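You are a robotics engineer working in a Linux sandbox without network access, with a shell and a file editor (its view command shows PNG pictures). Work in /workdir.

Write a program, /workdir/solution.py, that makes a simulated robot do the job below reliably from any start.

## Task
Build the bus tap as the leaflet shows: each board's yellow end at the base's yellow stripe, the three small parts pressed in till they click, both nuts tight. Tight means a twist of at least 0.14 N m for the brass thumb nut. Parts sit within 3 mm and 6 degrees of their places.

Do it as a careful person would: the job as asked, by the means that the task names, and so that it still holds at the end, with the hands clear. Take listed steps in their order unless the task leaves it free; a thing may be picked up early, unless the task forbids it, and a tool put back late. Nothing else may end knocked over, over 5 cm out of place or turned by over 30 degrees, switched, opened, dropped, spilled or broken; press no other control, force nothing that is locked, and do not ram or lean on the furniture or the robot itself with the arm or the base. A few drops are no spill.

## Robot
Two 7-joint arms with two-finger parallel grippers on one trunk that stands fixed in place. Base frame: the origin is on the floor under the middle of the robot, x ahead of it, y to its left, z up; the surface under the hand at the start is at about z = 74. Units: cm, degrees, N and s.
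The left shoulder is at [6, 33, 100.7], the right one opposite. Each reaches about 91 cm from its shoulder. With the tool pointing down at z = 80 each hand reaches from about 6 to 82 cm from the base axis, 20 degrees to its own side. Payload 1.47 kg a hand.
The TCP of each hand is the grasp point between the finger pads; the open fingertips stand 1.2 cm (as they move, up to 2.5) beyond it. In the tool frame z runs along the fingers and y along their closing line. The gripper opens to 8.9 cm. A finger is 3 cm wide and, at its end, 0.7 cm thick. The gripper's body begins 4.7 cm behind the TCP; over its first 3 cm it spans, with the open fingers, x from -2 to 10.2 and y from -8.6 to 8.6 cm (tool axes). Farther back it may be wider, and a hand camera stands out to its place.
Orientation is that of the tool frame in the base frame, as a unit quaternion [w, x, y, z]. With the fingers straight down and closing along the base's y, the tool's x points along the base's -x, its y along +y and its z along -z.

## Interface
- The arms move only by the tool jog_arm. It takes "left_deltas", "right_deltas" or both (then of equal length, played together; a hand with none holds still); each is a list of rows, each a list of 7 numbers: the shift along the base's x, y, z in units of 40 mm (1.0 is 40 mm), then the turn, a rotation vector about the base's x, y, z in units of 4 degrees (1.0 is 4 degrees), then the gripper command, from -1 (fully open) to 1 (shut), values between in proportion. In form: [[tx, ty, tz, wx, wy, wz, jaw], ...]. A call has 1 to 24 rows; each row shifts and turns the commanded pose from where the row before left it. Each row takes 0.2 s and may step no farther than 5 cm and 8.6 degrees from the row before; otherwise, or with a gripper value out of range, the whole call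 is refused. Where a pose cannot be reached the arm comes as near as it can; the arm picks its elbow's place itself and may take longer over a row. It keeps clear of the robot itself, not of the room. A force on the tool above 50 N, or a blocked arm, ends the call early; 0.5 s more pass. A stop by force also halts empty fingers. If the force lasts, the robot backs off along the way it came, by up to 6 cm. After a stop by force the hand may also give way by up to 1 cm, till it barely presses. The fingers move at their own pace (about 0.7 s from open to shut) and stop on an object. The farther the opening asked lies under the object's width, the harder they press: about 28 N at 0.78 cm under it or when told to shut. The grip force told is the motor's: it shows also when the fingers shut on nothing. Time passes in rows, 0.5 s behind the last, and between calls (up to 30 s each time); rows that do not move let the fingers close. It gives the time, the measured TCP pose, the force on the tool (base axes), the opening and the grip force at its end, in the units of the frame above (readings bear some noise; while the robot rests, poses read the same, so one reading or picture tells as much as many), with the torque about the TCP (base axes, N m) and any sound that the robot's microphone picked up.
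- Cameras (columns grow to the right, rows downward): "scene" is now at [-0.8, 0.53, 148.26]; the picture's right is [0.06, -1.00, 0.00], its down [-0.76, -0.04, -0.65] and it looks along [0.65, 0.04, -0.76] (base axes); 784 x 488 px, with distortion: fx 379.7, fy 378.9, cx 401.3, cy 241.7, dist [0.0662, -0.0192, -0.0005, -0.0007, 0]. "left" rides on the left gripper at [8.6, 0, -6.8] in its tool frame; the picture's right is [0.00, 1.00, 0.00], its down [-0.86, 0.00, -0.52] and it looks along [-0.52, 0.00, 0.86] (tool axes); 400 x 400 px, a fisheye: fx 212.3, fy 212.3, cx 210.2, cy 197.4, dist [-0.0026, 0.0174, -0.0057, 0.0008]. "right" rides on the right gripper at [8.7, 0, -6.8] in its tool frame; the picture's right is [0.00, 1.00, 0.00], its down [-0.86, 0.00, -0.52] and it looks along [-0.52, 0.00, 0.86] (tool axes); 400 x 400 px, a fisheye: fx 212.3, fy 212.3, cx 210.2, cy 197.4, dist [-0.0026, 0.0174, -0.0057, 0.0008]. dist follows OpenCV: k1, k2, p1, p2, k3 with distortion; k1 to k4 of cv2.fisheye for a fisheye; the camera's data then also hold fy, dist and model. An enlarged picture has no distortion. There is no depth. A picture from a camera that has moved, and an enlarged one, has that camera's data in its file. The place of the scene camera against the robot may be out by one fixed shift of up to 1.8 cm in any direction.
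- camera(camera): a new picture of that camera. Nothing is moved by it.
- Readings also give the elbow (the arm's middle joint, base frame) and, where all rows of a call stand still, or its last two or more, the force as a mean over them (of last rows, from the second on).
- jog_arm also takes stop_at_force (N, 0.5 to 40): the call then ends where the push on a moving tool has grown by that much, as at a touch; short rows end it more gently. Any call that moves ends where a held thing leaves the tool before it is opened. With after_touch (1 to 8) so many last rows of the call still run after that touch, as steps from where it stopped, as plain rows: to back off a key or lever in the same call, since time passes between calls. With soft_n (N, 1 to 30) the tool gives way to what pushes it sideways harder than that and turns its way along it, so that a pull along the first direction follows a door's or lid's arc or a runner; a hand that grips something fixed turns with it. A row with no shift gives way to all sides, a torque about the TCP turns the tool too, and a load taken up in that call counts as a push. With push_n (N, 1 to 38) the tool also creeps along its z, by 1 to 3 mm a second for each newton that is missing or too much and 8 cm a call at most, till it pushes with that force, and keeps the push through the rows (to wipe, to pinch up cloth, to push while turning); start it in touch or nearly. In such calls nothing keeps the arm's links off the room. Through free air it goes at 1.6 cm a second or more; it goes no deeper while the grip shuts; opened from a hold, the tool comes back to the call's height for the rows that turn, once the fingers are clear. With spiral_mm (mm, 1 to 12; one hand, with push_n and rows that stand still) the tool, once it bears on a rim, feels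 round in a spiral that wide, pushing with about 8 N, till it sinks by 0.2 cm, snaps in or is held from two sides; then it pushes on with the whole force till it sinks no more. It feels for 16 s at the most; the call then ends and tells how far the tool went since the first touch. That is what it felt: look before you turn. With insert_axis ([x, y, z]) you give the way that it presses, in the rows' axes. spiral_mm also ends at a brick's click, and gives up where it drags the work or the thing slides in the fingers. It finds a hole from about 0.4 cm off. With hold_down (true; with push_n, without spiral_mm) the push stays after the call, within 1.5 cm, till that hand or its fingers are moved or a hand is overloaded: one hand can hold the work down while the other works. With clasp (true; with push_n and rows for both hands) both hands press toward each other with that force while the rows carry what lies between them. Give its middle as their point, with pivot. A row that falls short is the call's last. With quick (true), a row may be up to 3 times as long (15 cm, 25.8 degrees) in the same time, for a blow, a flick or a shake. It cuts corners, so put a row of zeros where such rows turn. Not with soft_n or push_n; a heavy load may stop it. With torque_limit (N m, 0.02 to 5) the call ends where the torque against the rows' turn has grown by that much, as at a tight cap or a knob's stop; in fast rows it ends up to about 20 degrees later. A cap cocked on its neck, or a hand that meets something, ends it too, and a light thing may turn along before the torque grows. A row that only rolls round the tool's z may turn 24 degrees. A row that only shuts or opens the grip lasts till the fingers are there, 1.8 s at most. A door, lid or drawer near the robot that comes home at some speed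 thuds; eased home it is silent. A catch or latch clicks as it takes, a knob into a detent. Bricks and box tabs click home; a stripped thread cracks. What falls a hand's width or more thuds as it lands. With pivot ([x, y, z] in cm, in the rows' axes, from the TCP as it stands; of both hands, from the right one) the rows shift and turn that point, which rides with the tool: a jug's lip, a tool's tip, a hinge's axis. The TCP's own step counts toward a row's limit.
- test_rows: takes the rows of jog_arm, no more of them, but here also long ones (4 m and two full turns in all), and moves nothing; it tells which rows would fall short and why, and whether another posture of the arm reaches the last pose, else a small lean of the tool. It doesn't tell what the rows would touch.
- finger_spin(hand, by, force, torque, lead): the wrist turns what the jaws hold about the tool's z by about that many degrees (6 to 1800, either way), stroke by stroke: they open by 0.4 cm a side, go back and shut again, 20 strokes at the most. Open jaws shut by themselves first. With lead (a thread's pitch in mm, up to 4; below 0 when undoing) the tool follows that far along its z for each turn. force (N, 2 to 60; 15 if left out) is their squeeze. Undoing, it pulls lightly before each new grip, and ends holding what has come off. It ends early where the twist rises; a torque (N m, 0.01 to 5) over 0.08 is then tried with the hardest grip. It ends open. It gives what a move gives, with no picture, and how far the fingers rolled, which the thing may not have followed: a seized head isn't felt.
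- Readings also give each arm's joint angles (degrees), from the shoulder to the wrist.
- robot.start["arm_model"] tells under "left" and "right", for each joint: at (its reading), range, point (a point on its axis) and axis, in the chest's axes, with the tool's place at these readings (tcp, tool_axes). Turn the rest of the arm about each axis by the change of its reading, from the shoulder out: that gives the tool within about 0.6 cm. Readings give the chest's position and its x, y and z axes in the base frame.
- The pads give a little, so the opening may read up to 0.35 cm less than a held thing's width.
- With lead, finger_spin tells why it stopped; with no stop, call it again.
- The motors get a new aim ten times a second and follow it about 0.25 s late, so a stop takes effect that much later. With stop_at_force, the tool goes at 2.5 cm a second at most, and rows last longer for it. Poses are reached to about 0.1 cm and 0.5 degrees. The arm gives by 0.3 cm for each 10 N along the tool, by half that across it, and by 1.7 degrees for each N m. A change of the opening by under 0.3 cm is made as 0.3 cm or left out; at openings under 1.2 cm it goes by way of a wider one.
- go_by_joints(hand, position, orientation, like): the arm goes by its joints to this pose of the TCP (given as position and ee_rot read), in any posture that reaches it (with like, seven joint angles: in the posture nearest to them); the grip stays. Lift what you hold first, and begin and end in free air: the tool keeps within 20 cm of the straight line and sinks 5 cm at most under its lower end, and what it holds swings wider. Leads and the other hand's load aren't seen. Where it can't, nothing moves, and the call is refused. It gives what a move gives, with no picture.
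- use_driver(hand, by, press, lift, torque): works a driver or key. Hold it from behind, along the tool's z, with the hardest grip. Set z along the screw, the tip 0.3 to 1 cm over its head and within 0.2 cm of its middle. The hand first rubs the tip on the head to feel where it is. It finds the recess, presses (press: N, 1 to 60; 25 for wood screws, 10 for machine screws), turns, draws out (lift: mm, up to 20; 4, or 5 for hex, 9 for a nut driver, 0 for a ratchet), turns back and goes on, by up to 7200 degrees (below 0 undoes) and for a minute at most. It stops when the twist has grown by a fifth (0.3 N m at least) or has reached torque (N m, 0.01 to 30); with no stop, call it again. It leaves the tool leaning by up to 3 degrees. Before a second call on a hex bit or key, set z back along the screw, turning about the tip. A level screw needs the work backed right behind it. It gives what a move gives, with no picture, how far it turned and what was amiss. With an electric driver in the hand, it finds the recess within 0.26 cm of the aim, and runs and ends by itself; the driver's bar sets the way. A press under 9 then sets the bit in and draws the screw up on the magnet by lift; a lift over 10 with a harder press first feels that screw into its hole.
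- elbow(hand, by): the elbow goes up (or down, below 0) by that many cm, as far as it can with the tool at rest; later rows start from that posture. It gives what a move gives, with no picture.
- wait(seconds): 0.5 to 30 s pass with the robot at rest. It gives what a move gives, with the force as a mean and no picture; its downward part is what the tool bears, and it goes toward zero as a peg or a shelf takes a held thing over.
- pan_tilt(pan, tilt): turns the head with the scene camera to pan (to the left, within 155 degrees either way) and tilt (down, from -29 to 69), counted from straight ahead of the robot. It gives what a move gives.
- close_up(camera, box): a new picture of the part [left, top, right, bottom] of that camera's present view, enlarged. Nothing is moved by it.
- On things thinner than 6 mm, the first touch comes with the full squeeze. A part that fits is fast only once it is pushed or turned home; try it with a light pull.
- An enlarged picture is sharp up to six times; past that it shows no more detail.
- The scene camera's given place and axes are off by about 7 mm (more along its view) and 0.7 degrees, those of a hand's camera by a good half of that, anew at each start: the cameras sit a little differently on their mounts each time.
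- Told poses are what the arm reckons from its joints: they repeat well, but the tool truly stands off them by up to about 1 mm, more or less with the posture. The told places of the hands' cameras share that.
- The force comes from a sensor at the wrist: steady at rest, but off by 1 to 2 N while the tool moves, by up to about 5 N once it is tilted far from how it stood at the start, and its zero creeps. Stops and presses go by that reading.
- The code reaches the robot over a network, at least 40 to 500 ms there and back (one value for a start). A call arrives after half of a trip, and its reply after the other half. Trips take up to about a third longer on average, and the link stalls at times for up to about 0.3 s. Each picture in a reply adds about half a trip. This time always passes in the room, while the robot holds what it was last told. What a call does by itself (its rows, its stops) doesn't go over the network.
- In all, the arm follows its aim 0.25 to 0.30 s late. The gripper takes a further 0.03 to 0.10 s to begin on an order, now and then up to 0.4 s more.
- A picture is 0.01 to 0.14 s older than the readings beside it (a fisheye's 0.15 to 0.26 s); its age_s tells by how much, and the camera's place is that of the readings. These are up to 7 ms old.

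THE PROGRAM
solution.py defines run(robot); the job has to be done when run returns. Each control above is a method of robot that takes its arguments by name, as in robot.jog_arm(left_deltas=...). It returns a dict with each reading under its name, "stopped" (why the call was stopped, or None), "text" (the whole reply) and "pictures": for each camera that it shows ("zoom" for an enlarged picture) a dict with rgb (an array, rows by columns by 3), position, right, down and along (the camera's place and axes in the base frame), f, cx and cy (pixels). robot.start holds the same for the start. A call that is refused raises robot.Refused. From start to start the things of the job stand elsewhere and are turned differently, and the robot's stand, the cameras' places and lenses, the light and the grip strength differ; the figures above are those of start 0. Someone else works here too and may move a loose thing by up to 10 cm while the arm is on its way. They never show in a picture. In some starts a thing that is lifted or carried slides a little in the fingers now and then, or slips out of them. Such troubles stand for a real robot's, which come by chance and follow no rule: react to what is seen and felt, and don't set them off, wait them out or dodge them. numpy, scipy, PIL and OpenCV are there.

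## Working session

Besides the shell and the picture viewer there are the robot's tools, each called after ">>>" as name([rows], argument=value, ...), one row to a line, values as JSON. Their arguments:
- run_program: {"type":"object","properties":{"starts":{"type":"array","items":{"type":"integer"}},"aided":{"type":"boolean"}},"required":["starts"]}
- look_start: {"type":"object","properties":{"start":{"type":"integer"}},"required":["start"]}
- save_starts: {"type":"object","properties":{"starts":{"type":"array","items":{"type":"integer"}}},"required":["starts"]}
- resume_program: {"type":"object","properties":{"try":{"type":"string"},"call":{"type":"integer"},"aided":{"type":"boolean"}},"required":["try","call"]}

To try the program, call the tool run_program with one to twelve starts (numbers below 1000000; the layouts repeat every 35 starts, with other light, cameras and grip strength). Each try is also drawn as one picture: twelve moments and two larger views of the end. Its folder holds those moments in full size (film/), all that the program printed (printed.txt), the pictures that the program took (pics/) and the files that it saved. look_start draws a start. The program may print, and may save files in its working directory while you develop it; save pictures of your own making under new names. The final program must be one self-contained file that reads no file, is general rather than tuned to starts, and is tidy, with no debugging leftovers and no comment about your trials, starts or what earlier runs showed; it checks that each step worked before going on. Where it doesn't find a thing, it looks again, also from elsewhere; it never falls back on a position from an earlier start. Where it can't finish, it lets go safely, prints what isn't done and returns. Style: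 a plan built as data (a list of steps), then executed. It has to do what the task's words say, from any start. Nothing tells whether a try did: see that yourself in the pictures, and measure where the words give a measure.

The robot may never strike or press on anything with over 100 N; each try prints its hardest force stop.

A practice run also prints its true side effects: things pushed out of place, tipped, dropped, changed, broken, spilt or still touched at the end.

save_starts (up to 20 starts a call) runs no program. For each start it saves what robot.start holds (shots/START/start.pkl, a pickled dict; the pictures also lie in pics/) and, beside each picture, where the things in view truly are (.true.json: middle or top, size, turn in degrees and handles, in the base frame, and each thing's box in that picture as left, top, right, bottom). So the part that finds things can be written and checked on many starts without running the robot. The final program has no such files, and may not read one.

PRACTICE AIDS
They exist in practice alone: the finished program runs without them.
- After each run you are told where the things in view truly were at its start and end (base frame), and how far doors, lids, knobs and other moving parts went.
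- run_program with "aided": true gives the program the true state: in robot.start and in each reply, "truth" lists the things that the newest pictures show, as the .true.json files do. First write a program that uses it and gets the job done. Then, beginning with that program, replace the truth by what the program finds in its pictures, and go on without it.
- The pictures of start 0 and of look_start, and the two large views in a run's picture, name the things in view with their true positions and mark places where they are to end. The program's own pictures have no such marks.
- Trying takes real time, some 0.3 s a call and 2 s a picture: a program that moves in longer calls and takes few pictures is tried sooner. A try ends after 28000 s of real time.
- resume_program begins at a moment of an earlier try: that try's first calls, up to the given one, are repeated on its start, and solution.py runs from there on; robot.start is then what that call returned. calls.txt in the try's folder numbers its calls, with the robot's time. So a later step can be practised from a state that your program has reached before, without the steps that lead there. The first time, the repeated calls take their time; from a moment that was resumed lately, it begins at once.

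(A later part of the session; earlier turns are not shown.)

>>> run_program(starts=[1,0,17,25], aided=true)

```text
start 1: the program ran to its end; ended at 629 s after 313 calls; force stops 0; side effects: none; picture: runs/025_start1/film.png
truly, at the start (base frame, cm): bus tap base middle [54.0, -1.0, 78.2], turned -90.0 degrees; black interface board middle [56.9, 24.6, 76.1], turned -1.0 degrees; green driver board middle [57.1, 33.4, 76.1], turned -1.0 degrees; brown perfboard middle [47.0, 14.7, 74.9], turned -172.0 degrees; white spacer bar middle [70.9, -26.9, 75.4], turned -30.0 degrees; white spacer bar middle [51.1, -20.9, 75.4], turned -44.0 degrees; white spacer bar middle [51.7, -13.6, 75.4], turned 43.0 degrees; white spacer bar middle [35.5, -24.3, 75.2], turned 36.0 degrees; blue transceiver module middle [57.3, -13.6, 75.2], turned 178.0 degrees; red isolator module middle [42.1, -2.8, 75.0], turned -79.0 degrees; purple resistor plug middle [57.7, -21.0, 74.8], turned 154.0 degrees; brass thumb nut middle [62.9, 2.7, 74.9], turned -33.0 degrees; brass thumb nut middle [61.9, -4.9, 74.9], turned -8.0 degrees; teal battery cell middle [53.3, -38.5, 78.1], turned -90.0 degrees; teal battery cell middle [57.3, -38.5, 78.1], turned -90.0 degrees; teal battery cell middle [51.3, -43.3, 78.1], turned -90.0 degrees
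truly, at the end (base frame, cm): bus tap base middle [53.6, -1.0, 78.2], turned -91.0 degrees; black interface board middle [53.5, -0.8, 76.3], turned -91.0 degrees; green driver board middle [57.1, 33.4, 76.1], turned -1.0 degrees; brown perfboard middle [47.0, 14.7, 74.9], turned -172.0 degrees; white spacer bar middle [70.9, -26.9, 75.4], turned -30.0 degrees; white spacer bar middle [51.1, -20.9, 75.4], turned -44.0 degrees; white spacer bar middle [36.0, 27.2, 75.2], turned 45.0 degrees; white spacer bar middle [35.5, -24.3, 75.2], turned 36.0 degrees; blue transceiver module middle [53.5, 0.7, 77.1], turned -91.0 degrees; red isolator module middle [53.5, -2.7, 77.1], turned -91.0 degrees; purple resistor plug middle [57.7, -21.0, 74.8], turned 154.0 degrees; brass thumb nut middle [62.9, 2.7, 74.9], turned -33.0 degrees; brass thumb nut middle [61.9, -4.9, 74.9], turned -8.0 degrees; teal battery cell middle [51.3, -43.3, 78.1], turned -90.0 degrees; red knurled nut middle [58.2, 62.1, 85.9], turned -90.0 degrees; teal battery cell middle [53.3, -38.5, 78.1], turned -90.0 degrees
Trouble: the blue module does not click in.
Trouble: the spacer does not go down the posts.
Trouble: the spacer does not go down the posts.
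Not done: spacer, spacer, green board, purple plug.
calls 313 clock 628.7 real 1162

start 0: the program ran to its end; ended at 446 s after 199 calls; force stops 0; side effects: none; picture: runs/025_start0/film.png
truly, at the start (base frame, cm): bus tap base middle [53.5, 8.9, 78.1], turned 165.0 degrees; black interface board middle [65.6, 34.3, 76.1], turned 6.0 degrees; green driver board middle [64.7, 43.0, 76.1], turned 6.0 degrees; brown perfboard middle [72.7, 22.6, 75.7], turned 79.0 degrees; white spacer bar middle [67.7, -10.0, 75.4], turned -73.0 degrees; white spacer bar middle [71.6, -23.7, 75.4], turned -70.0 degrees; white spacer bar middle [50.9, -24.1, 75.2], turned -59.0 degrees; white spacer bar middle [80.4, -24.6, 75.4], turned -102.0 degrees; blue transceiver module middle [79.4, -12.3, 75.6], turned 32.0 degrees; red isolator module middle [63.3, -4.4, 75.2], turned -152.0 degrees; purple resistor plug middle [71.1, 4.7, 74.8], turned -115.0 degrees; brass thumb nut middle [65.0, 0.9, 74.9], turned -98.0 degrees; brass thumb nut middle [69.8, 10.2, 74.9], turned -164.0 degrees; board rest middle [65.9, 34.3, 74.9], turned -84.0 degrees; new gear middle [62.2, 57.1, 74.8], turned -90.0 degrees; leaflet middle [91.8, 15.3, 87.5], turned -97.0 degrees
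truly, at the end (base frame, cm): bus tap base middle [53.2, 8.8, 78.1], turned 166.0 degrees; black interface board middle [53.5, 8.8, 76.2], turned 166.0 degrees; green driver board middle [64.7, 43.0, 76.1], turned 6.0 degrees; brown perfboard middle [72.7, 22.6, 75.7], turned 79.0 degrees; white spacer bar middle [67.7, -10.0, 75.4], turned -73.0 degrees; white spacer bar middle [71.6, -23.7, 75.4], turned -70.0 degrees; white spacer bar middle [50.9, -24.1, 75.2], turned -59.0 degrees; white spacer bar middle [80.4, -24.6, 75.4], turned -102.0 degrees; blue transceiver module middle [54.8, 8.4, 77.0], turned 166.0 degrees; red isolator module middle [51.5, 9.3, 77.0], turned 166.0 degrees; purple resistor plug middle [71.1, 4.7, 74.8], turned -115.0 degrees; brass thumb nut middle [65.0, 0.9, 74.9], turned -98.0 degrees; brass thumb nut middle [69.8, 10.2, 74.9], turned -164.0 degrees; teal battery cell middle [61.3, -33.3, 78.1], turned -90.0 degrees; new gear middle [62.2, 57.1, 74.8], turned -90.0 degrees; teal battery cell middle [65.3, -33.3, 78.1], turned -90.0 degrees
Trouble: the fingers met something beside the blue module.
Trouble: no hand can take the spacer where it lies.
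Trouble: no hand can take the spacer where it lies.
Not done: spacer, spacer, green board, purple plug.
calls 199 clock 446.0 real 778

start 17: the program ran to its end; ended at 550 s after 292 calls; force stops 0; side effects: none; picture: runs/025_start17/film.png
truly, at the start (base frame, cm): bus tap base middle [53.6, -7.9, 78.1], turned 170.0 degrees; black interface board middle [59.8, 23.9, 76.1], turned -3.0 degrees; green driver board middle [60.3, 32.7, 76.1], turned -3.0 degrees; brown perfboard middle [70.9, 10.1, 74.9], turned -91.0 degrees; white spacer bar middle [56.6, -33.8, 75.4], turned 88.0 degrees; white spacer bar middle [64.2, -23.6, 75.4], turned -166.0 degrees; white spacer bar middle [72.4, -32.5, 74.8], turned -89.0 degrees; white spacer bar middle [79.0, -27.1, 75.4], turned 174.0 degrees; blue transceiver module middle [64.8, -29.6, 75.2], turned -153.0 degrees; red isolator module middle [57.5, -27.5, 75.2], turned -72.0 degrees; purple resistor plug middle [57.3, -20.1, 74.8], turned -62.0 degrees; brass thumb nut middle [74.0, -2.4, 74.9], turned -85.0 degrees; brass thumb nut middle [55.6, 3.9, 74.9], turned 151.0 degrees; teal battery cell middle [58.3, -38.5, 78.1], turned -90.0 degrees; teal battery cell middle [56.3, -43.3, 78.1], turned -90.0 degrees; teal battery cell middle [62.3, -38.5, 78.1], turned -90.0 degrees
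truly, at the end (base frame, cm): bus tap base middle [53.4, -8.2, 78.1], turned 171.0 degrees; black interface board middle [53.7, -8.3, 76.2], turned 171.0 degrees; green driver board middle [60.3, 32.7, 76.1], turned -3.0 degrees; brown perfboard middle [70.9, 10.1, 74.9], turned -91.0 degrees; white spacer bar middle [56.6, -33.8, 75.4], turned 88.0 degrees; white spacer bar middle [64.2, -23.6, 75.4], turned -166.0 degrees; white spacer bar middle [72.4, -32.5, 74.8], turned -89.0 degrees; white spacer bar middle [79.0, -27.1, 75.4], turned 174.0 degrees; blue transceiver module middle [55.1, -8.5, 77.0], turned 171.0 degrees; red isolator module middle [41.9, -23.8, 75.0], turned -45.0 degrees; purple resistor plug middle [57.3, -20.1, 74.8], turned -62.0 degrees; brass thumb nut middle [74.0, -2.4, 74.9], turned -85.0 degrees; brass thumb nut middle [55.6, 3.9, 74.9], turned 151.0 degrees; teal battery cell middle [56.3, -43.3, 78.1], turned -90.0 degrees; teal battery cell middle [58.3, -38.5, 78.1], turned -90.0 degrees; red knurled nut middle [63.2, 62.1, 85.9], turned -90.0 degrees
Trouble: the left hand did not get where it should (it fell short).
Trouble: the red module does not click in.
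Trouble: the red module does not click in.
Not done: red module, spacer, spacer, green board, purple plug.
calls 292 clock 550.4 real 1045

start 25: the program ran to its end; ended at 675 s after 351 calls; force stops 0; side effects: none; picture: runs/025_start25/film.png
truly, at the start (base frame, cm): bus tap base middle [54.8, 9.9, 78.2], turned -90.0 degrees; black interface board middle [54.8, 32.4, 76.1], turned 10.0 degrees; green driver board middle [53.4, 41.1, 76.1], turned 10.0 degrees; brown perfboard middle [66.8, 23.9, 75.9], turned -106.0 degrees; white spacer bar middle [54.2, -7.0, 75.4], turned -62.0 degrees; white spacer bar middle [78.1, -19.9, 75.4], turned -43.0 degrees; white spacer bar middle [47.3, 11.3, 75.4], turned -27.0 degrees; white spacer bar middle [58.9, -20.0, 75.4], turned -2.0 degrees; blue transceiver module middle [62.6, -15.5, 75.4], turned 3.0 degrees; red isolator module middle [43.6, -24.8, 75.0], turned 115.0 degrees; purple resistor plug middle [48.3, -14.7, 74.8], turned -119.0 degrees; brass thumb nut middle [69.0, 8.8, 74.9], turned -86.0 degrees; teal battery cell middle [53.3, -28.5, 78.1], turned -90.0 degrees; teal battery cell middle [57.3, -28.5, 78.1], turned -90.0 degrees; teal battery cell middle [51.3, -33.3, 78.1], turned -90.0 degrees; teal battery cell middle [55.3, -33.3, 78.1], turned -90.0 degrees
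truly, at the end (base frame, cm): bus tap base middle [54.6, 9.9, 78.2], turned -90.0 degrees; black interface board middle [54.5, 10.3, 76.3], turned -90.0 degrees; green driver board middle [54.5, 10.2, 78.8], turned -90.0 degrees; brown perfboard middle [66.8, 23.9, 75.9], turned -106.0 degrees; white spacer bar middle [54.6, 5.6, 77.2], turned -90.0 degrees; white spacer bar middle [78.1, -19.9, 75.4], turned -43.0 degrees; white spacer bar middle [54.6, 14.2, 77.2], turned -90.0 degrees; white spacer bar middle [58.9, -20.0, 75.4], turned -2.0 degrees; blue transceiver module middle [54.5, 11.7, 77.1], turned -90.0 degrees; red isolator module middle [54.5, 8.3, 77.1], turned -90.0 degrees; purple resistor plug middle [54.5, 8.5, 79.6], turned 91.0 degrees; brass thumb nut middle [65.4, 27.6, 74.9], turned 92.0 degrees; brass thumb nut middle [69.0, 8.8, 74.9], turned -86.0 degrees; teal battery cell middle [51.3, -33.3, 78.1], turned -90.0 degrees; new gear middle [52.2, 57.1, 74.8], turned -90.0 degrees; teal battery cell middle [55.3, -33.3, 78.1], turned -90.0 degrees
Trouble: the green board slipped out of the fingers.
The bus tap is built.
calls 351 clock 674.6 real 1249
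```

```bash
cd /workdir; grep -v "calibrat\|stop_at_force': 4.0}.*[0-9] *$\|go_by_j" runs/025_start1/log.txt | sed -n '/===== blue/,$p' | cut -c1-190 | sed 's/jog_arm //; s/  */ /g' | head -150
```

```text
[59 t133 r233] ===== blue module [-1.79 0. 1.88]
[63 t140 r247] recognise blue module [63] scene 1.01 [0.91 0.95] 0.47 [ 57.56 -13.86 74.6 ]/[177.5 0.1 -0.1] TRUE d[-0.26 0.26 0.61] yaw178.0 tilt0
[65 t145 r253] recognise blue module [65] 1.02 [0.92 0.89] 0.53 [ 57.38 -13.8 74.95]/[178.6 0.3 -0. ] TRUE d[-0.08 0.2 0.26] yaw178.0 tilt0
[68 t154 r265] recognise blue module [65, 68] 0.86 [0.43 0.9 ] 0.80 [ 57.36 -13.68 75.17]/[177.6 0.3 0.8] TRUE d[-0.06 0.08 0.04] yaw178.0 tilt0
[68 t154 r265] plan right FINAL cost 0.93 w2.0 o3.2 gc0.05 [ 57.35 -13.65 77.57] yaw178 tilt1 -> [53.96 0.68 79.47] yaw-91 tilt0 0.1s
[72 t165 r276] merit pick 72 0.81 [0.59 0.94] [ 57.31 -13.72 75.14]/[178.3 0.6 0.8] TRUE d[-0.01 0.12 0.07] yaw178.0 tilt0
[79 t176 r289] picked 2.0 offset [ 0.01 0. -0.02] [ 70. 44. -57. 107. 45. 54. -6.]
[81 t180 r298] track 81 base moved [ 0.02 0.18 -0.04] [0.12 0.17 0.56] [0.86 1. ] TRUE d[-0.11 0.14 0.09] yaw-90.0 tilt0
[83 t185 r306] load 83 moved [-0.35 0.06 0.24] [ 0.3 -2. -0.5] [0.84 0.91] TRUE d[-0.16 0.35 0.4 ] yaw-90.0 tilt1
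[83 t185 r306] track 83 base moved [ 0.06 0.02 -0.05] [-0.03 -0.01 0.07] [0.71 1. ] board [ 0.09 -0.04 -0.06] [ 0. 0.21 -0.21] TRUE d[-0.13 0.2 0.15] yaw-90.0 tilt0
[85 t187 r312] load 85 moved [-0. -0. 0.03] [ 0.1 -0. -0. ] [0.86 0.94] TRUE d[-0.09 0.36 0.38] yaw-90.0 tilt2
[85 t187 r312] track 85 base moved [-0. 0. -0.02] [-0. -0.02 0.02] [0.75 1. ] board [ 0.09 -0.04 -0.06] [-0.01 0.24 -0.23] TRUE d[-0.13 0.2 0.17] yaw-90.0 tilt0
[88 t191 r320] lined up: off [-0.04 0.06 -0.04] [-0.07 -0.2 -0.34] [ 67. 40. -39. 98. 33. 52. -75.]
[89 t193 r324] right {'push_n': 5} [54.13, 0.82, 80.06] F [-1.6, -0.7, 5.5] T [-0.12, 0.02, -0.01] w 2.0 
[89 t193 r324] off [-0.09 0.1 0.49] [0.2 0.1 0.3]
[90 t197 r331] right {'push_n': 24} [54.25, 0.9, 80.07] F [-1.1, 0.0, 24.0] T [-0.22, -0.02, -0.01] w 2.0 
[90 t197 r331] off [-0.17 0.22 0.5 ] [0.5 0.7 0.4]
[91 t200 r339] right {'push_n': 1} [53.93, 0.57, 80.08] F [2.4, 0.1, 1.3] T [-0.06, -0.11, 0.03] w 2.0 
[91 t200 r339] off [ 0.16 -0.1 0.51] [0.1 0.5 0.2]
[94 t203 r349] track 94 base moved [-0.1 -0.05 0.01] [0.07 0.2 0.11] [0.85 1. ] TRUE d[-0.07 0.11 0.15] yaw-90.0 tilt0
[96 t208 r360] load 96 moved [-0.01 0.02 -0.01] [ 0.1 -0.3 -0.1] [0.86 0.94] TRUE d[-0.12 0.34 0.37] yaw-90.0 tilt2
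[96 t208 r360] track 96 base moved [ 0.07 0.04 -0.01] [-0.02 -0.09 0.09] [0.7 1. ] board [ 0.09 -0.07 -0.05] [ 0.01 0.19 -0.1 ] TRUE d[-0.12 0.17 0.16] yaw-90.0 tilt0
[99 t212 r369] lined up: off [-0.01 -0.07 -0.01] [ 0.24 0.13 -0.02] [ 66. 38. -37. 100. 32. 50. -75.]
[100 t214 r374] right {'push_n': 5} [53.92, 0.82, 80.06] F [-1.5, 0.3, 5.4] T [-0.06, -0.02, -0.01] w 2.0 
[100 t214 r374] off [-0.07 -0.03 0.49] [-0.3 0.4 -0.1]
[101 t217 r381] right {'push_n': 24} [54.12, 0.94, 80.05] F [-2.3, -0.5, 23.5] T [-0.21, 0.04, -0.01] w 2.0 
[101 t217 r381] off [-0.19 0.17 0.48] [0.4 0.6 0. ]
[102 t220 r389] right {'push_n': 1} [53.7, 0.73, 80.04] F [-0.2, 0.4, 0.6] T [-0.07, -0.06, 0.0] w 2.0 
[102 t220 r389] off [ 0.02 -0.26 0.47] [-0.2 0.8 -0.1]
[105 t223 r400] track 105 base moved [-0.06 -0.03 0.01] [ 0.06 0.17 -0.09] [0.88 1. ] TRUE d[-0.08 0.13 0.15] yaw-90.0 tilt0
[107 t228 r410] load 107 moved [-0.02 0.01 -0.01] [ 0. 0.2 -0.2] [0.82 0.94] TRUE d[-0.15 0.45 0.42] yaw-90.0 tilt2
[107 t228 r410] track 107 base moved [ 0.08 0.03 -0. ] [-0.05 -0.15 -0.05] [0.74 1. ] board [ 0.01 -0.06 -0.06] [0.01 0.17 0.04] TRUE d[-0.12 0.2 0.15] yaw-90.0 tilt0
[110 t233 r418] lined up: off [ 0.07 0.03 -0.05] [-0.11 -0.17 0.16] [ 64. 38. -35. 99. 30. 51. -74.]
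[111 t235 r422] right {'push_n': 5} [53.98, 0.81, 80.04] F [-1.1, -0.6, 5.4] T [-0.1, -0.07, -0.01] w 2.0 
[111 t235 r422] off [0.03 0.03 0.47] [ 0.1 0.1 -0.1]
[112 t238 r429] right {'push_n': 24} [54.11, 0.92, 80.05] F [-0.7, -0.1, 22.5] T [-0.24, -0.03, 0.0] w 2.0 
[112 t238 r429] off [-0.08 0.16 0.48] [0.5 0.5 0.1]
[113 t241 r438] right {'push_n': 1} [53.86, 0.68, 80.02] F [0.6, -0.4, 1.6] T [-0.1, -0.07, 0.02] w 2.0 
[113 t241 r438] off [ 0.16 -0.09 0.45] [ 0.5 -0.1 -0.4]
[114 t242 r442] !! carry_out the blue module does not click in
[116 t247 r453] load 116 moved [-0.17 -0.13 0.14] [-0.1 -4.4 0.4] [0.64 0.83] TRUE d[ 0.29 -0.3 0.54] yaw134.0 tilt1
[118 t257 r470] right {'stop_at_force': 2.5} [36.12, -39.2, 77.65] F [-0.8, 0.5, 0.3] T [-0.07, -0.1, 0.01] w 2.0 
[120 t260 r474] ===== blue module [-1.79 0. 1.88]
[125 t269 r492] recognise blue module [125] scene 1.02 [0.94 0.9 ] 0.47 [ 36.44 -39.56 74.32]/[133.8 0. -0.1] TRUE d[0.06 0.06 0.69] yaw134.0 tilt0
[127 t274 r498] recognise blue module [127] 1.06 [0.98 0.92] 0.50 [ 36.51 -39.56 74.9 ]/[134.8 -0.2 0. ] TRUE d[-0.01 0.06 0.11] yaw134.0 tilt0
[129 t279 r506] recognise blue module [127, 129] 0.99 [0.77 0.88] 0.97 [ 36.53 -39.57 74.95]/[135. 0.2 -0. ] TRUE d[-0.03 0.07 0.05] yaw134.0 tilt0
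[129 t279 r506] plan right FINAL cost 1.18 w2.0 o3.2 gc0.05 [ 36.52 -39.57 77.35] yaw135 tilt0 -> [54.11 0.59 79.38] yaw-90 tilt0 0.0s
[133 t289 r519] merit pick 133 0.86 [0.69 0.88] [ 36.49 -39.49 74.92]/[134.8 0.5 -0.1] TRUE d[ 0.01 -0.01 0.09] yaw134.0 tilt0
[140 t300 r533] picked 2.0 offset [0.02 0. 0.02] [ 3. -11. -16. 161. -7. 30. 39.]
[142 t305 r545] track 142 base moved [-0.09 -0.11 -0.01] [0.04 0.17 0.21] [0.87 1. ] TRUE d[-0.11 0.11 0.16] yaw-90.0 tilt0
[144 t310 r555] load 144 moved [0.01 0.02 0. ] [-0. 2. -0.1] [0.7 0.89] TRUE d[-0.01 0.1 0.17] yaw-90.0 tilt1
[144 t310 r555] track 144 base moved [ 0.09 -0.01 -0.02] [-0.13 -0.15 0.02] [0.78 1. ] board [-0.02 -0.06 -0.06] [0.01 0.16 0.02] TRUE d[-0.1 0.2 0.18] yaw-90.0 tilt0
[146 t312 r560] load 146 moved [-0. 0.01 -0.02] [-0. -0.2 -0.2] [0.71 0.9 ] TRUE d[-0.04 0.14 0.09] yaw-89.0 tilt3
[146 t312 r561] track 146 base moved [-0. 0.01 0.02] [-0.04 -0.06 -0.08] [0.74 1. ] board [-0.02 -0.06 -0.06] [-0.01 0.16 0.06] TRUE d[-0.11 0.19 0.16] yaw-90.0 tilt0
[149 t316 r569] lined up: off [ 0. 0.06 -0.02] [ 0.22 0. -0.14] [ 33. 34. 3. 98. -4. 50. -52.]
[150 t318 r573] right {'push_n': 5} [54.02, 0.71, 79.96] F [-2.0, -0.7, 4.9] T [-0.06, -0.03, 0.0] w 2.0 
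[150 t318 r573] off [-0.05 0.1 0.64] [-0. 0.2 0.1]
[151 t321 r583] right {'push_n': 24} [54.0, 0.66, 79.36] F [-1.4, -1.1, 23.4] T [0.02, 0.02, 0.01] w 2.0 snap 
[151 t321 r583] off [0. 0.08 0.04] [-1.1 0.9 0.3]
[152 t324 r591] right {'push_n': 1} [53.7, 0.43, 79.4] F [1.7, 2.4, 0.3] T [0.02, -0.14, -0.02] w 2.0 
[152 t324 r591] off [ 0.23 -0.22 0.08] [-0.6 0.8 0.3]
[156 t329 r600] track 156 base moved [ 0.03 -0.13 -0.01] [ 0.07 0.16 -0.03] [0.85 1. ] board [ 0.16 -0.06 -0.05] [ 0.02 0.23 -0.02] TRUE d[-0.18 0.13 0.17] yaw-90.0 tilt0
[157 t329 r601] merit is_seated 157 1.04 [0.97 0.91] [-1.59 -0.06 1.81]/[ 0.1 -1.4 0.1] TRUE d[-0.1 0.14 0.21] yaw-90.0 tilt1
[157 t329 r601] seated True
[157 t329 r601] ===== red module [1.62 0. 1.88]
[161 t335 r614] recognise red module [161] scene 1.04 [0.98 0.94] 0.39 [42.39 -2.9 74.42]/[-79.8 0. 0.1] TRUE d[-0.29 0.1 0.59] yaw-79.0 tilt0
[163 t340 r621] recognise red module [163] 0.99 [0.88 0.93] 0.47 [42.29 -2.97 74.49]/[-78.8 -0.3 -0.3] TRUE d[-0.19 0.17 0.52] yaw-79.0 tilt0
[166 t350 r632] recognise red module [163, 166] 0.95 [0.67 1. ] 0.85 [42.18 -2.88 75.03]/[-79.3 -0.7 0.6] TRUE d[-0.08 0.08 -0.03] yaw-79.0 tilt0
[166 t350 r632] plan right FINAL cost 1.05 w2.0 o3.2 gc0.05 [42.15 -2.85 77.43] yaw101 tilt1 -> [53.89 -2.85 79.35] yaw90 tilt0 0.0s
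[170 t357 r640] merit pick 170 0.78 [0.55 1. ] [42.2 -2.85 75.01]/[-79. -0.7 0.6] TRUE d[-0.1 0.05 0. ] yaw-79.0 tilt0
[177 t368 r654] picked 2.0 offset [ 0.01 0. -0.06] [ 81. 21. -41. 127. 21. 39. 104.]
[179 t370 r660] track 179 base moved [ 0.02 -0.03 0.04] [ 0.07 -0.17 -0.06] [0.86 1. ] TRUE d[-0.15 0.14 0.13] yaw-90.0 tilt0
[181 t375 r671] load 181 moved [-0.27 -0.06 0.28] [-0.1 -1. -0.5] [0.84 0.95] TRUE d[-0.08 -0.21 0.33] yaw-90.0 tilt1
[181 t375 r671] track 181 base moved [-0.08 0.01 -0.01] [ 0. -0.19 0.02] [0.81 0.63] board [ 0.04 -0.05 -0.04] [ 0.02 0.11 -0.18] TRUE d[-0.15 0.05 0.14] yaw-90.0 tilt0
[183 t377 r676] load 183 moved [-0. 0.01 0.01] [ 0. -0.1 0.2] [0.84 0.95] TRUE d[-0.13 -0.13 0.3 ] yaw-90.0 tilt1
[183 t377 r676] track 183 base moved [ 0.02 -0.02 -0.02] [-0.03 -0.1 -0.04] [0.85 0.73] board [ 0.03 -0.06 -0.04] [ 0.01 0.13 -0.03] TRUE d[-0.13 0.07 0.16] yaw-90.0 tilt0
[186 t381 r687] lined up: off [0.05 0.07 0.05] [-0.16 0.33 -0. ] [ 68. 38. -42. 103. 30. 52. 103.]
[187 t383 r691] right {'push_n': 5} [53.8, -3.02, 80.0] F [-2.2, -0.2, 4.7] T [-0.07, -0.04, 0.01] w 2.0 
[187 t383 r691] off [-0.02 0.08 0.41] [-0.3 -0.2 0. ]
[188 t386 r699] right {'push_n': 24} [53.83, -2.91, 79.37] F [-2.5, 0.1, 23.0] T [-0.13, 0.0, 0.02] w 2.0 snap 
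[188 t386 r699] off [-0.13 0.11 -0.22] [-0.8 0.7 -0. ]
[189 t389 r709] right {'push_n': 1} [53.59, -3.02, 79.39] F [-0.5, 0.7, 1.1] T [-0.04, -0.04, -0.02] w 2.0 
[189 t389 r709] off [-0.02 -0.13 -0.2 ] [-0.7 0.7 0.2]
[193 t394 r717] track 193 base moved [ 0.13 -0.08 0.03] [ 0.02 -0.1 -0.36] [0.89 1. ] board [ 0.05 -0.05 -0.03] [0.01 0.05 0.1 ] TRUE d[-0.06 0.09 0.13] yaw-90.0 tilt0
[194 t394 r719] merit is_seated 194 1.08 [0.98 0.97] [ 1.67 -0.07 1.76]/[ 0.2 -0.6 0.4] TRUE d[-0.08 0.07 0.21] yaw-90.0 tilt0
[194 t394 r719] seated True
[194 t394 r719] ===== spacer [-4.3 0. 1.96]
[199 t405 r738] recognise spacer [199] scene 0.85 [0.84 0.89] [ 51.6 -13.76 75.31]/[42.9 -0.3 0.1] TRUE d[0.1 0.16 0.09] yaw43.0 tilt0
[201 t410 r744] recognise spacer [201] 0.93 [0.93 0.93] [ 51.84 -13.77 75.31]/[43.8 -0.3 0. ] TRUE d[-0.14 0.17 0.09] yaw43.0 tilt0
[203 t416 r751] recognise spacer [201, 203] 0.85 [0.81 0.9 ] [ 51.82 -13.74 75.41]/[43.7 -0.1 -0. ] TRUE d[-0.12 0.14 -0.01] yaw43.0 tilt0
[203 t416 r752] plan right FINAL cost 0.92 w5.2 o6.4 gc0.00 [ 51.81 -13.74 77.35] yaw-136 tilt0 -> [53.77 3.01 78.99] yaw-90 tilt0 0.1s
[207 t423 r762] merit pick 207 0.76 [0.75 0.77] [ 51.8 -13.73 75.39]/[-136.3 -0.1 -0. ] TRUE d[-0.1 0.13 0.01] yaw43.0 tilt0
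[214 t435 r778] picked 5.16 offset [-0.02 0. -0.03] [ 65. 27. -44. 121. 28. 42. -41.]
[216 t438 r786] track 216 base moved [-0.05 0.04 -0.01] [0.06 0.02 0.06] [0.78 1. ] TRUE d[-0.1 0.04 0.14] yaw-90.0 tilt0
[218 t441 r792] load 218 moved [-0.16 0.05 0.21] [-0.2 2. 0.4] [0.72 0.85] TRUE d[-0.16 0.23 0.28] yaw89.0 tilt0
[218 t441 r792] track 218 base moved [-0.01 -0. -0.02] [-0.01 0.02 0.06] [0.8 1. ] TRUE d[-0.09 0.03 0.16] yaw-90.0 tilt0
[220 t443 r797] load 220 moved [ 0. 0.03 -0. ] [-0. 0. -0.] [0.74 0.84] TRUE d[-0.12 0.26 0.25] yaw89.0 tilt3
[220 t443 r797] track 220 base moved [ 0.01 0.01 -0.01] [0.02 0.01 0. ] [0.8 1. ] TRUE d[-0.11 0.04 0.16] yaw-90.0 tilt0
[221 t445 r800] lined up: off [ 0. -0. -0.02] [ 0.2 0.12 -0.13] [ 64. 37. -34. 90. 21. 61. -65.]
[222 t447 r805] right {'push_n': 5} [53.77, 3.26, 85.1] F [-1.2, -0.8, 4.9] T [-0.12, 0.0, 0.03] w 5.16 
[222 t447 r805] off [0.1 0.03 5.97] [-0.1 0. 0.1]
[223 t450 r815] right {'push_n': 6} [53.74, 3.21, 83.4] F [-0.2, -0.4, 0.5] T [-0.07, -0.06, 0.02] w 5.16 
[223 t450 r815] off [ 0.14 -0. 4.27] [-0.1 0. 0.1]
[226 t454 r824] track 226 base moved [-0.01 -0.03 0.01] [ 0. 0.04 -0.33] [0.77 1. ] TRUE d[-0.17 0.03 0.16] yaw-91.0 tilt0
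[228 t456 r831] load 228 moved [-0.03 -0.01 -0.03] [-0. -0. -0.] [0.76 0.86] TRUE d[-0.1 0.28 0.24] yaw90.0 tilt3
[228 t456 r831] track 228 base moved [0.03 0.01 0. ] [-0.01 -0.01 0.14] [0.8 1. ] TRUE d[-0.18 0.06 0.15] yaw-91.0 tilt0
[231 t461 r839] lined up: off [-0.05 0.04 -0.02] [-0.25 -0.12 -0.26] [ 63. 37. -32. 89. 20. 62. -64.]
[232 t463 r845] right {'push_n': 5} [53.82, 3.32, 85.08] F [-1.1, -1.0, 4.4] T [-0.11, 0.05, 0.04] w 5.16 
[232 t463 r845] off [0.04 0.08 5.97] [ 0.1 -0.3 -0.3]
[233 t466 r853] right {'push_n': 6} [53.77, 3.31, 84.62] F [-0.3, -1.7, 1.4] T [-0.12, -0.06, 0.06] w 5.16 
[233 t466 r853] off [0.05 0.03 5.51] [ 0.3 -0.3 -0.2]
[236 t469 r862] track 236 base moved [-0.06 -0.02 -0. ] [ 0.03 0.02 -0.2 ] [0.77 1. ] TRUE d[-0.16 0. 0.16] yaw-91.0 tilt0
[238 t472 r869] load 238 moved [-0. -0.02 -0. ] [0. 0. 0.] [0.75 0.85] TRUE d[-0.11 0.29 0.24] yaw90.0 tilt2
[238 t472 r869] track 238 base moved [ 0.06 -0. 0. ] [-0.03 -0.01 0.12] [0.79 1. ] TRUE d[-0.16 0.07 0.15] yaw-91.0 tilt0
[241 t477 r876] lined up: off [-0.03 -0.07 0.08] [ 0.55 -0.4 0.36] [ 63. 36. -31. 90. 18. 61. -63.]
[242 t479 r881] right {'push_n': 5} [53.7, 3.32, 84.81] F [-0.1, -0.4, 0.1] T [-0.12, -0.07, 0.03] w 5.16 
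[242 t479 r881] off [ 0.04 -0.04 5.71] [ 0.6 0.5 -0.4]
[243 t482 r889] right {'push_n': 6} [53.72, 3.24, 83.18] F [-0.1, -2.2, 0.9] T [-0.1, -0.04, -0.02] w 5.16 
[243 t482 r889] off [ 0.11 -0.02 4.07] [ 0.6 0.5 -0.3]
[244 t484 r894] !! carry_out the spacer does not go down the posts
[246 t489 r907] load 246 moved [ 0.08 -0.09 -0.02] [ 0. -1.4 0.1] [0.77 0.77] TRUE d[-0.03 -0.04 0.11] yaw-45.0 tilt2
[248 t498 r923] right {'stop_at_force': 2.5} [36.13, -9.06, 77.11] F [-0.5, 0.2, 0.5] T [-0.04, -0.07, 0.01] w 5.16 
[250 t501 r929] ===== spacer [-4.3 0. 1.96]
[255 t510 r945] recognise spacer [255] scene 0.86 [0.83 0.93] [36.08 -8.99 75.32]/[133.9 0.1 0. ] TRUE d[-0.08 0.09 -0.12] yaw-46.0 tilt0
[257 t516 r951] recognise spacer [257] 0.91 [0.87 1. ] [36.14 -9.03 75.15]/[134.6 -0.2 0.1] TRUE d[-0.14 0.13 0.05] yaw-46.0 tilt0
[259 t522 r958] recognise spacer [257, 259] 0.88 [0.75 0.98] [36.13 -9.01 75.2 ]/[134.7 0.4 0.1] TRUE d[-0.13 0.11 0. ] yaw-46.0 tilt0
[259 t522 r958] plan left FINAL cost 1.20 w5.2 o6.4 gc0.00 [36.13 -9. 77.14] yaw135 tilt0 -> [53.78 3.04 78.97] yaw-90 tilt0 0.1s
[265 t538 r976] merit pick 265 0.79 [0.77 0.84] [35.95 -9.01 75.2 ]/[134. 0.2 0.1] TRUE d[0.05 0.11 0. ] yaw-46.0 tilt0
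[272 t550 r990] picked 5.13 offset [-0. 0. -0.09] [ 42. 23. 13. 118. -8. 40. 14.]
[274 t555 r1003] track 274 base moved [-0.1 -0.18 0.02] [ 0.03 0.07 -0.68] [0.77 1. ] TRUE d[0.02 0.07 0.13] yaw-91.0 tilt0
[276 t558 r1010] load 276 moved [-0.2 -0.02 0.12] [-0.1 1.9 0.1] [0.76 0.82] TRUE d[0.02 0.27 0.17] yaw89.0 tilt0
[276 t558 r1010] track 276 base moved [0. 0. 0.01] [0.04 0.05 0.03] [0.79 1. ] TRUE d[0.02 0.08 0.12] yaw-91.0 tilt0
[278 t560 r1016] load 278 moved [-0.01 0. 0. ] [-0. -0. -0.] [0.77 0.8 ] TRUE d[-0.01 0.27 0.15] yaw89.0 tilt2
[278 t560 r1016] track 278 base moved [ 0.01 -0. 0.01] [ 0.02 0.04 -0.01] [0.8 1. ] TRUE d[0.03 0.08 0.12] yaw-91.0 tilt0
[281 t564 r1024] lined up: off [-0.08 -0.12 -0.03] [-0.03 0.33 0.1 ] [ 41. 24. -11. 105. 8. 51. 116.]
[282 t566 r1029] left {'push_n': 5} [53.63, 3.32, 85.07] F [0.8, -2.3, 4.0] T [0.1, 0.06, 0.01] w 5.13 
[282 t566 r1029] off [ 0.09 -0.03 6.02] [-0.1 0.1 -0.1]
[283 t570 r1037] left {'push_n': 6} [53.64, 3.27, 83.52] F [1.1, -3.2, 1.7] T [0.01, 0.08, 0.05] w 5.13 
[283 t570 r1037] off [ 0.13 -0.02 4.47] [-0.1 0.1 -0.3]
[286 t573 r1046] track 286 base moved [-0.09 -0.06 0.01] [ 0.03 0.04 -0.19] [0.77 1. ] TRUE d[0.08 0.1 0.11] yaw-91.0 tilt0
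[288 t576 r1053] load 288 moved [-0. 0.03 0.01] [-0. 0.2 0.1] [0.77 0.81] TRUE d[-0.01 0.25 0.09] yaw89.0 tilt2
[288 t576 r1053] track 288 base moved [-0.01 0.05 -0. ] [0.02 0.03 0.02] [0.79 1. ] TRUE d[0.04 0.1 0.11] yaw-91.0 tilt0
[290 t579 r1059] lined up: off [-0.02 -0.01 -0.01] [0.05 0.18 0.18] [ 41. 24. -11. 105. 8. 51. 115.]
[291 t581 r1064] left {'push_n': 5} [53.61, 3.38, 84.64] F [0.3, -3.3, 1.2] T [0.02, 0.02, 0.05] w 5.13 
[291 t581 r1064] off [ 0.11 -0.02 5.58] [-0. 0. -0.3]
[292 t584 r1073] left {'push_n': 6} [53.63, 3.33, 83.06] F [0.2, -1.9, 0.6] T [0.04, 0.03, -0.01] w 5.13 
[292 t584 r1073] off [0.16 0. 4. ] [-0.2 0.1 -0.2]
[295 t588 r1084] track 295 base moved [ 0.02 -0.03 -0. ] [ 0.01 0.03 -0.03] [0.78 1. ] TRUE d[0.06 0.11 0.11] yaw-91.0 tilt0
[297 t590 r1090] load 297 moved [ 0.01 -0. -0. ] [-0. 0. 0.1] [0.77 0.81] TRUE d[0.04 0.31 0.13] yaw89.0 tilt2
[297 t590 r1090] track 297 base moved [-0.04 0.02 -0.01] [-0. 0.03 0.02] [0.78 1. ] TRUE d[0.04 0.07 0.12] yaw-91.0 tilt0
```

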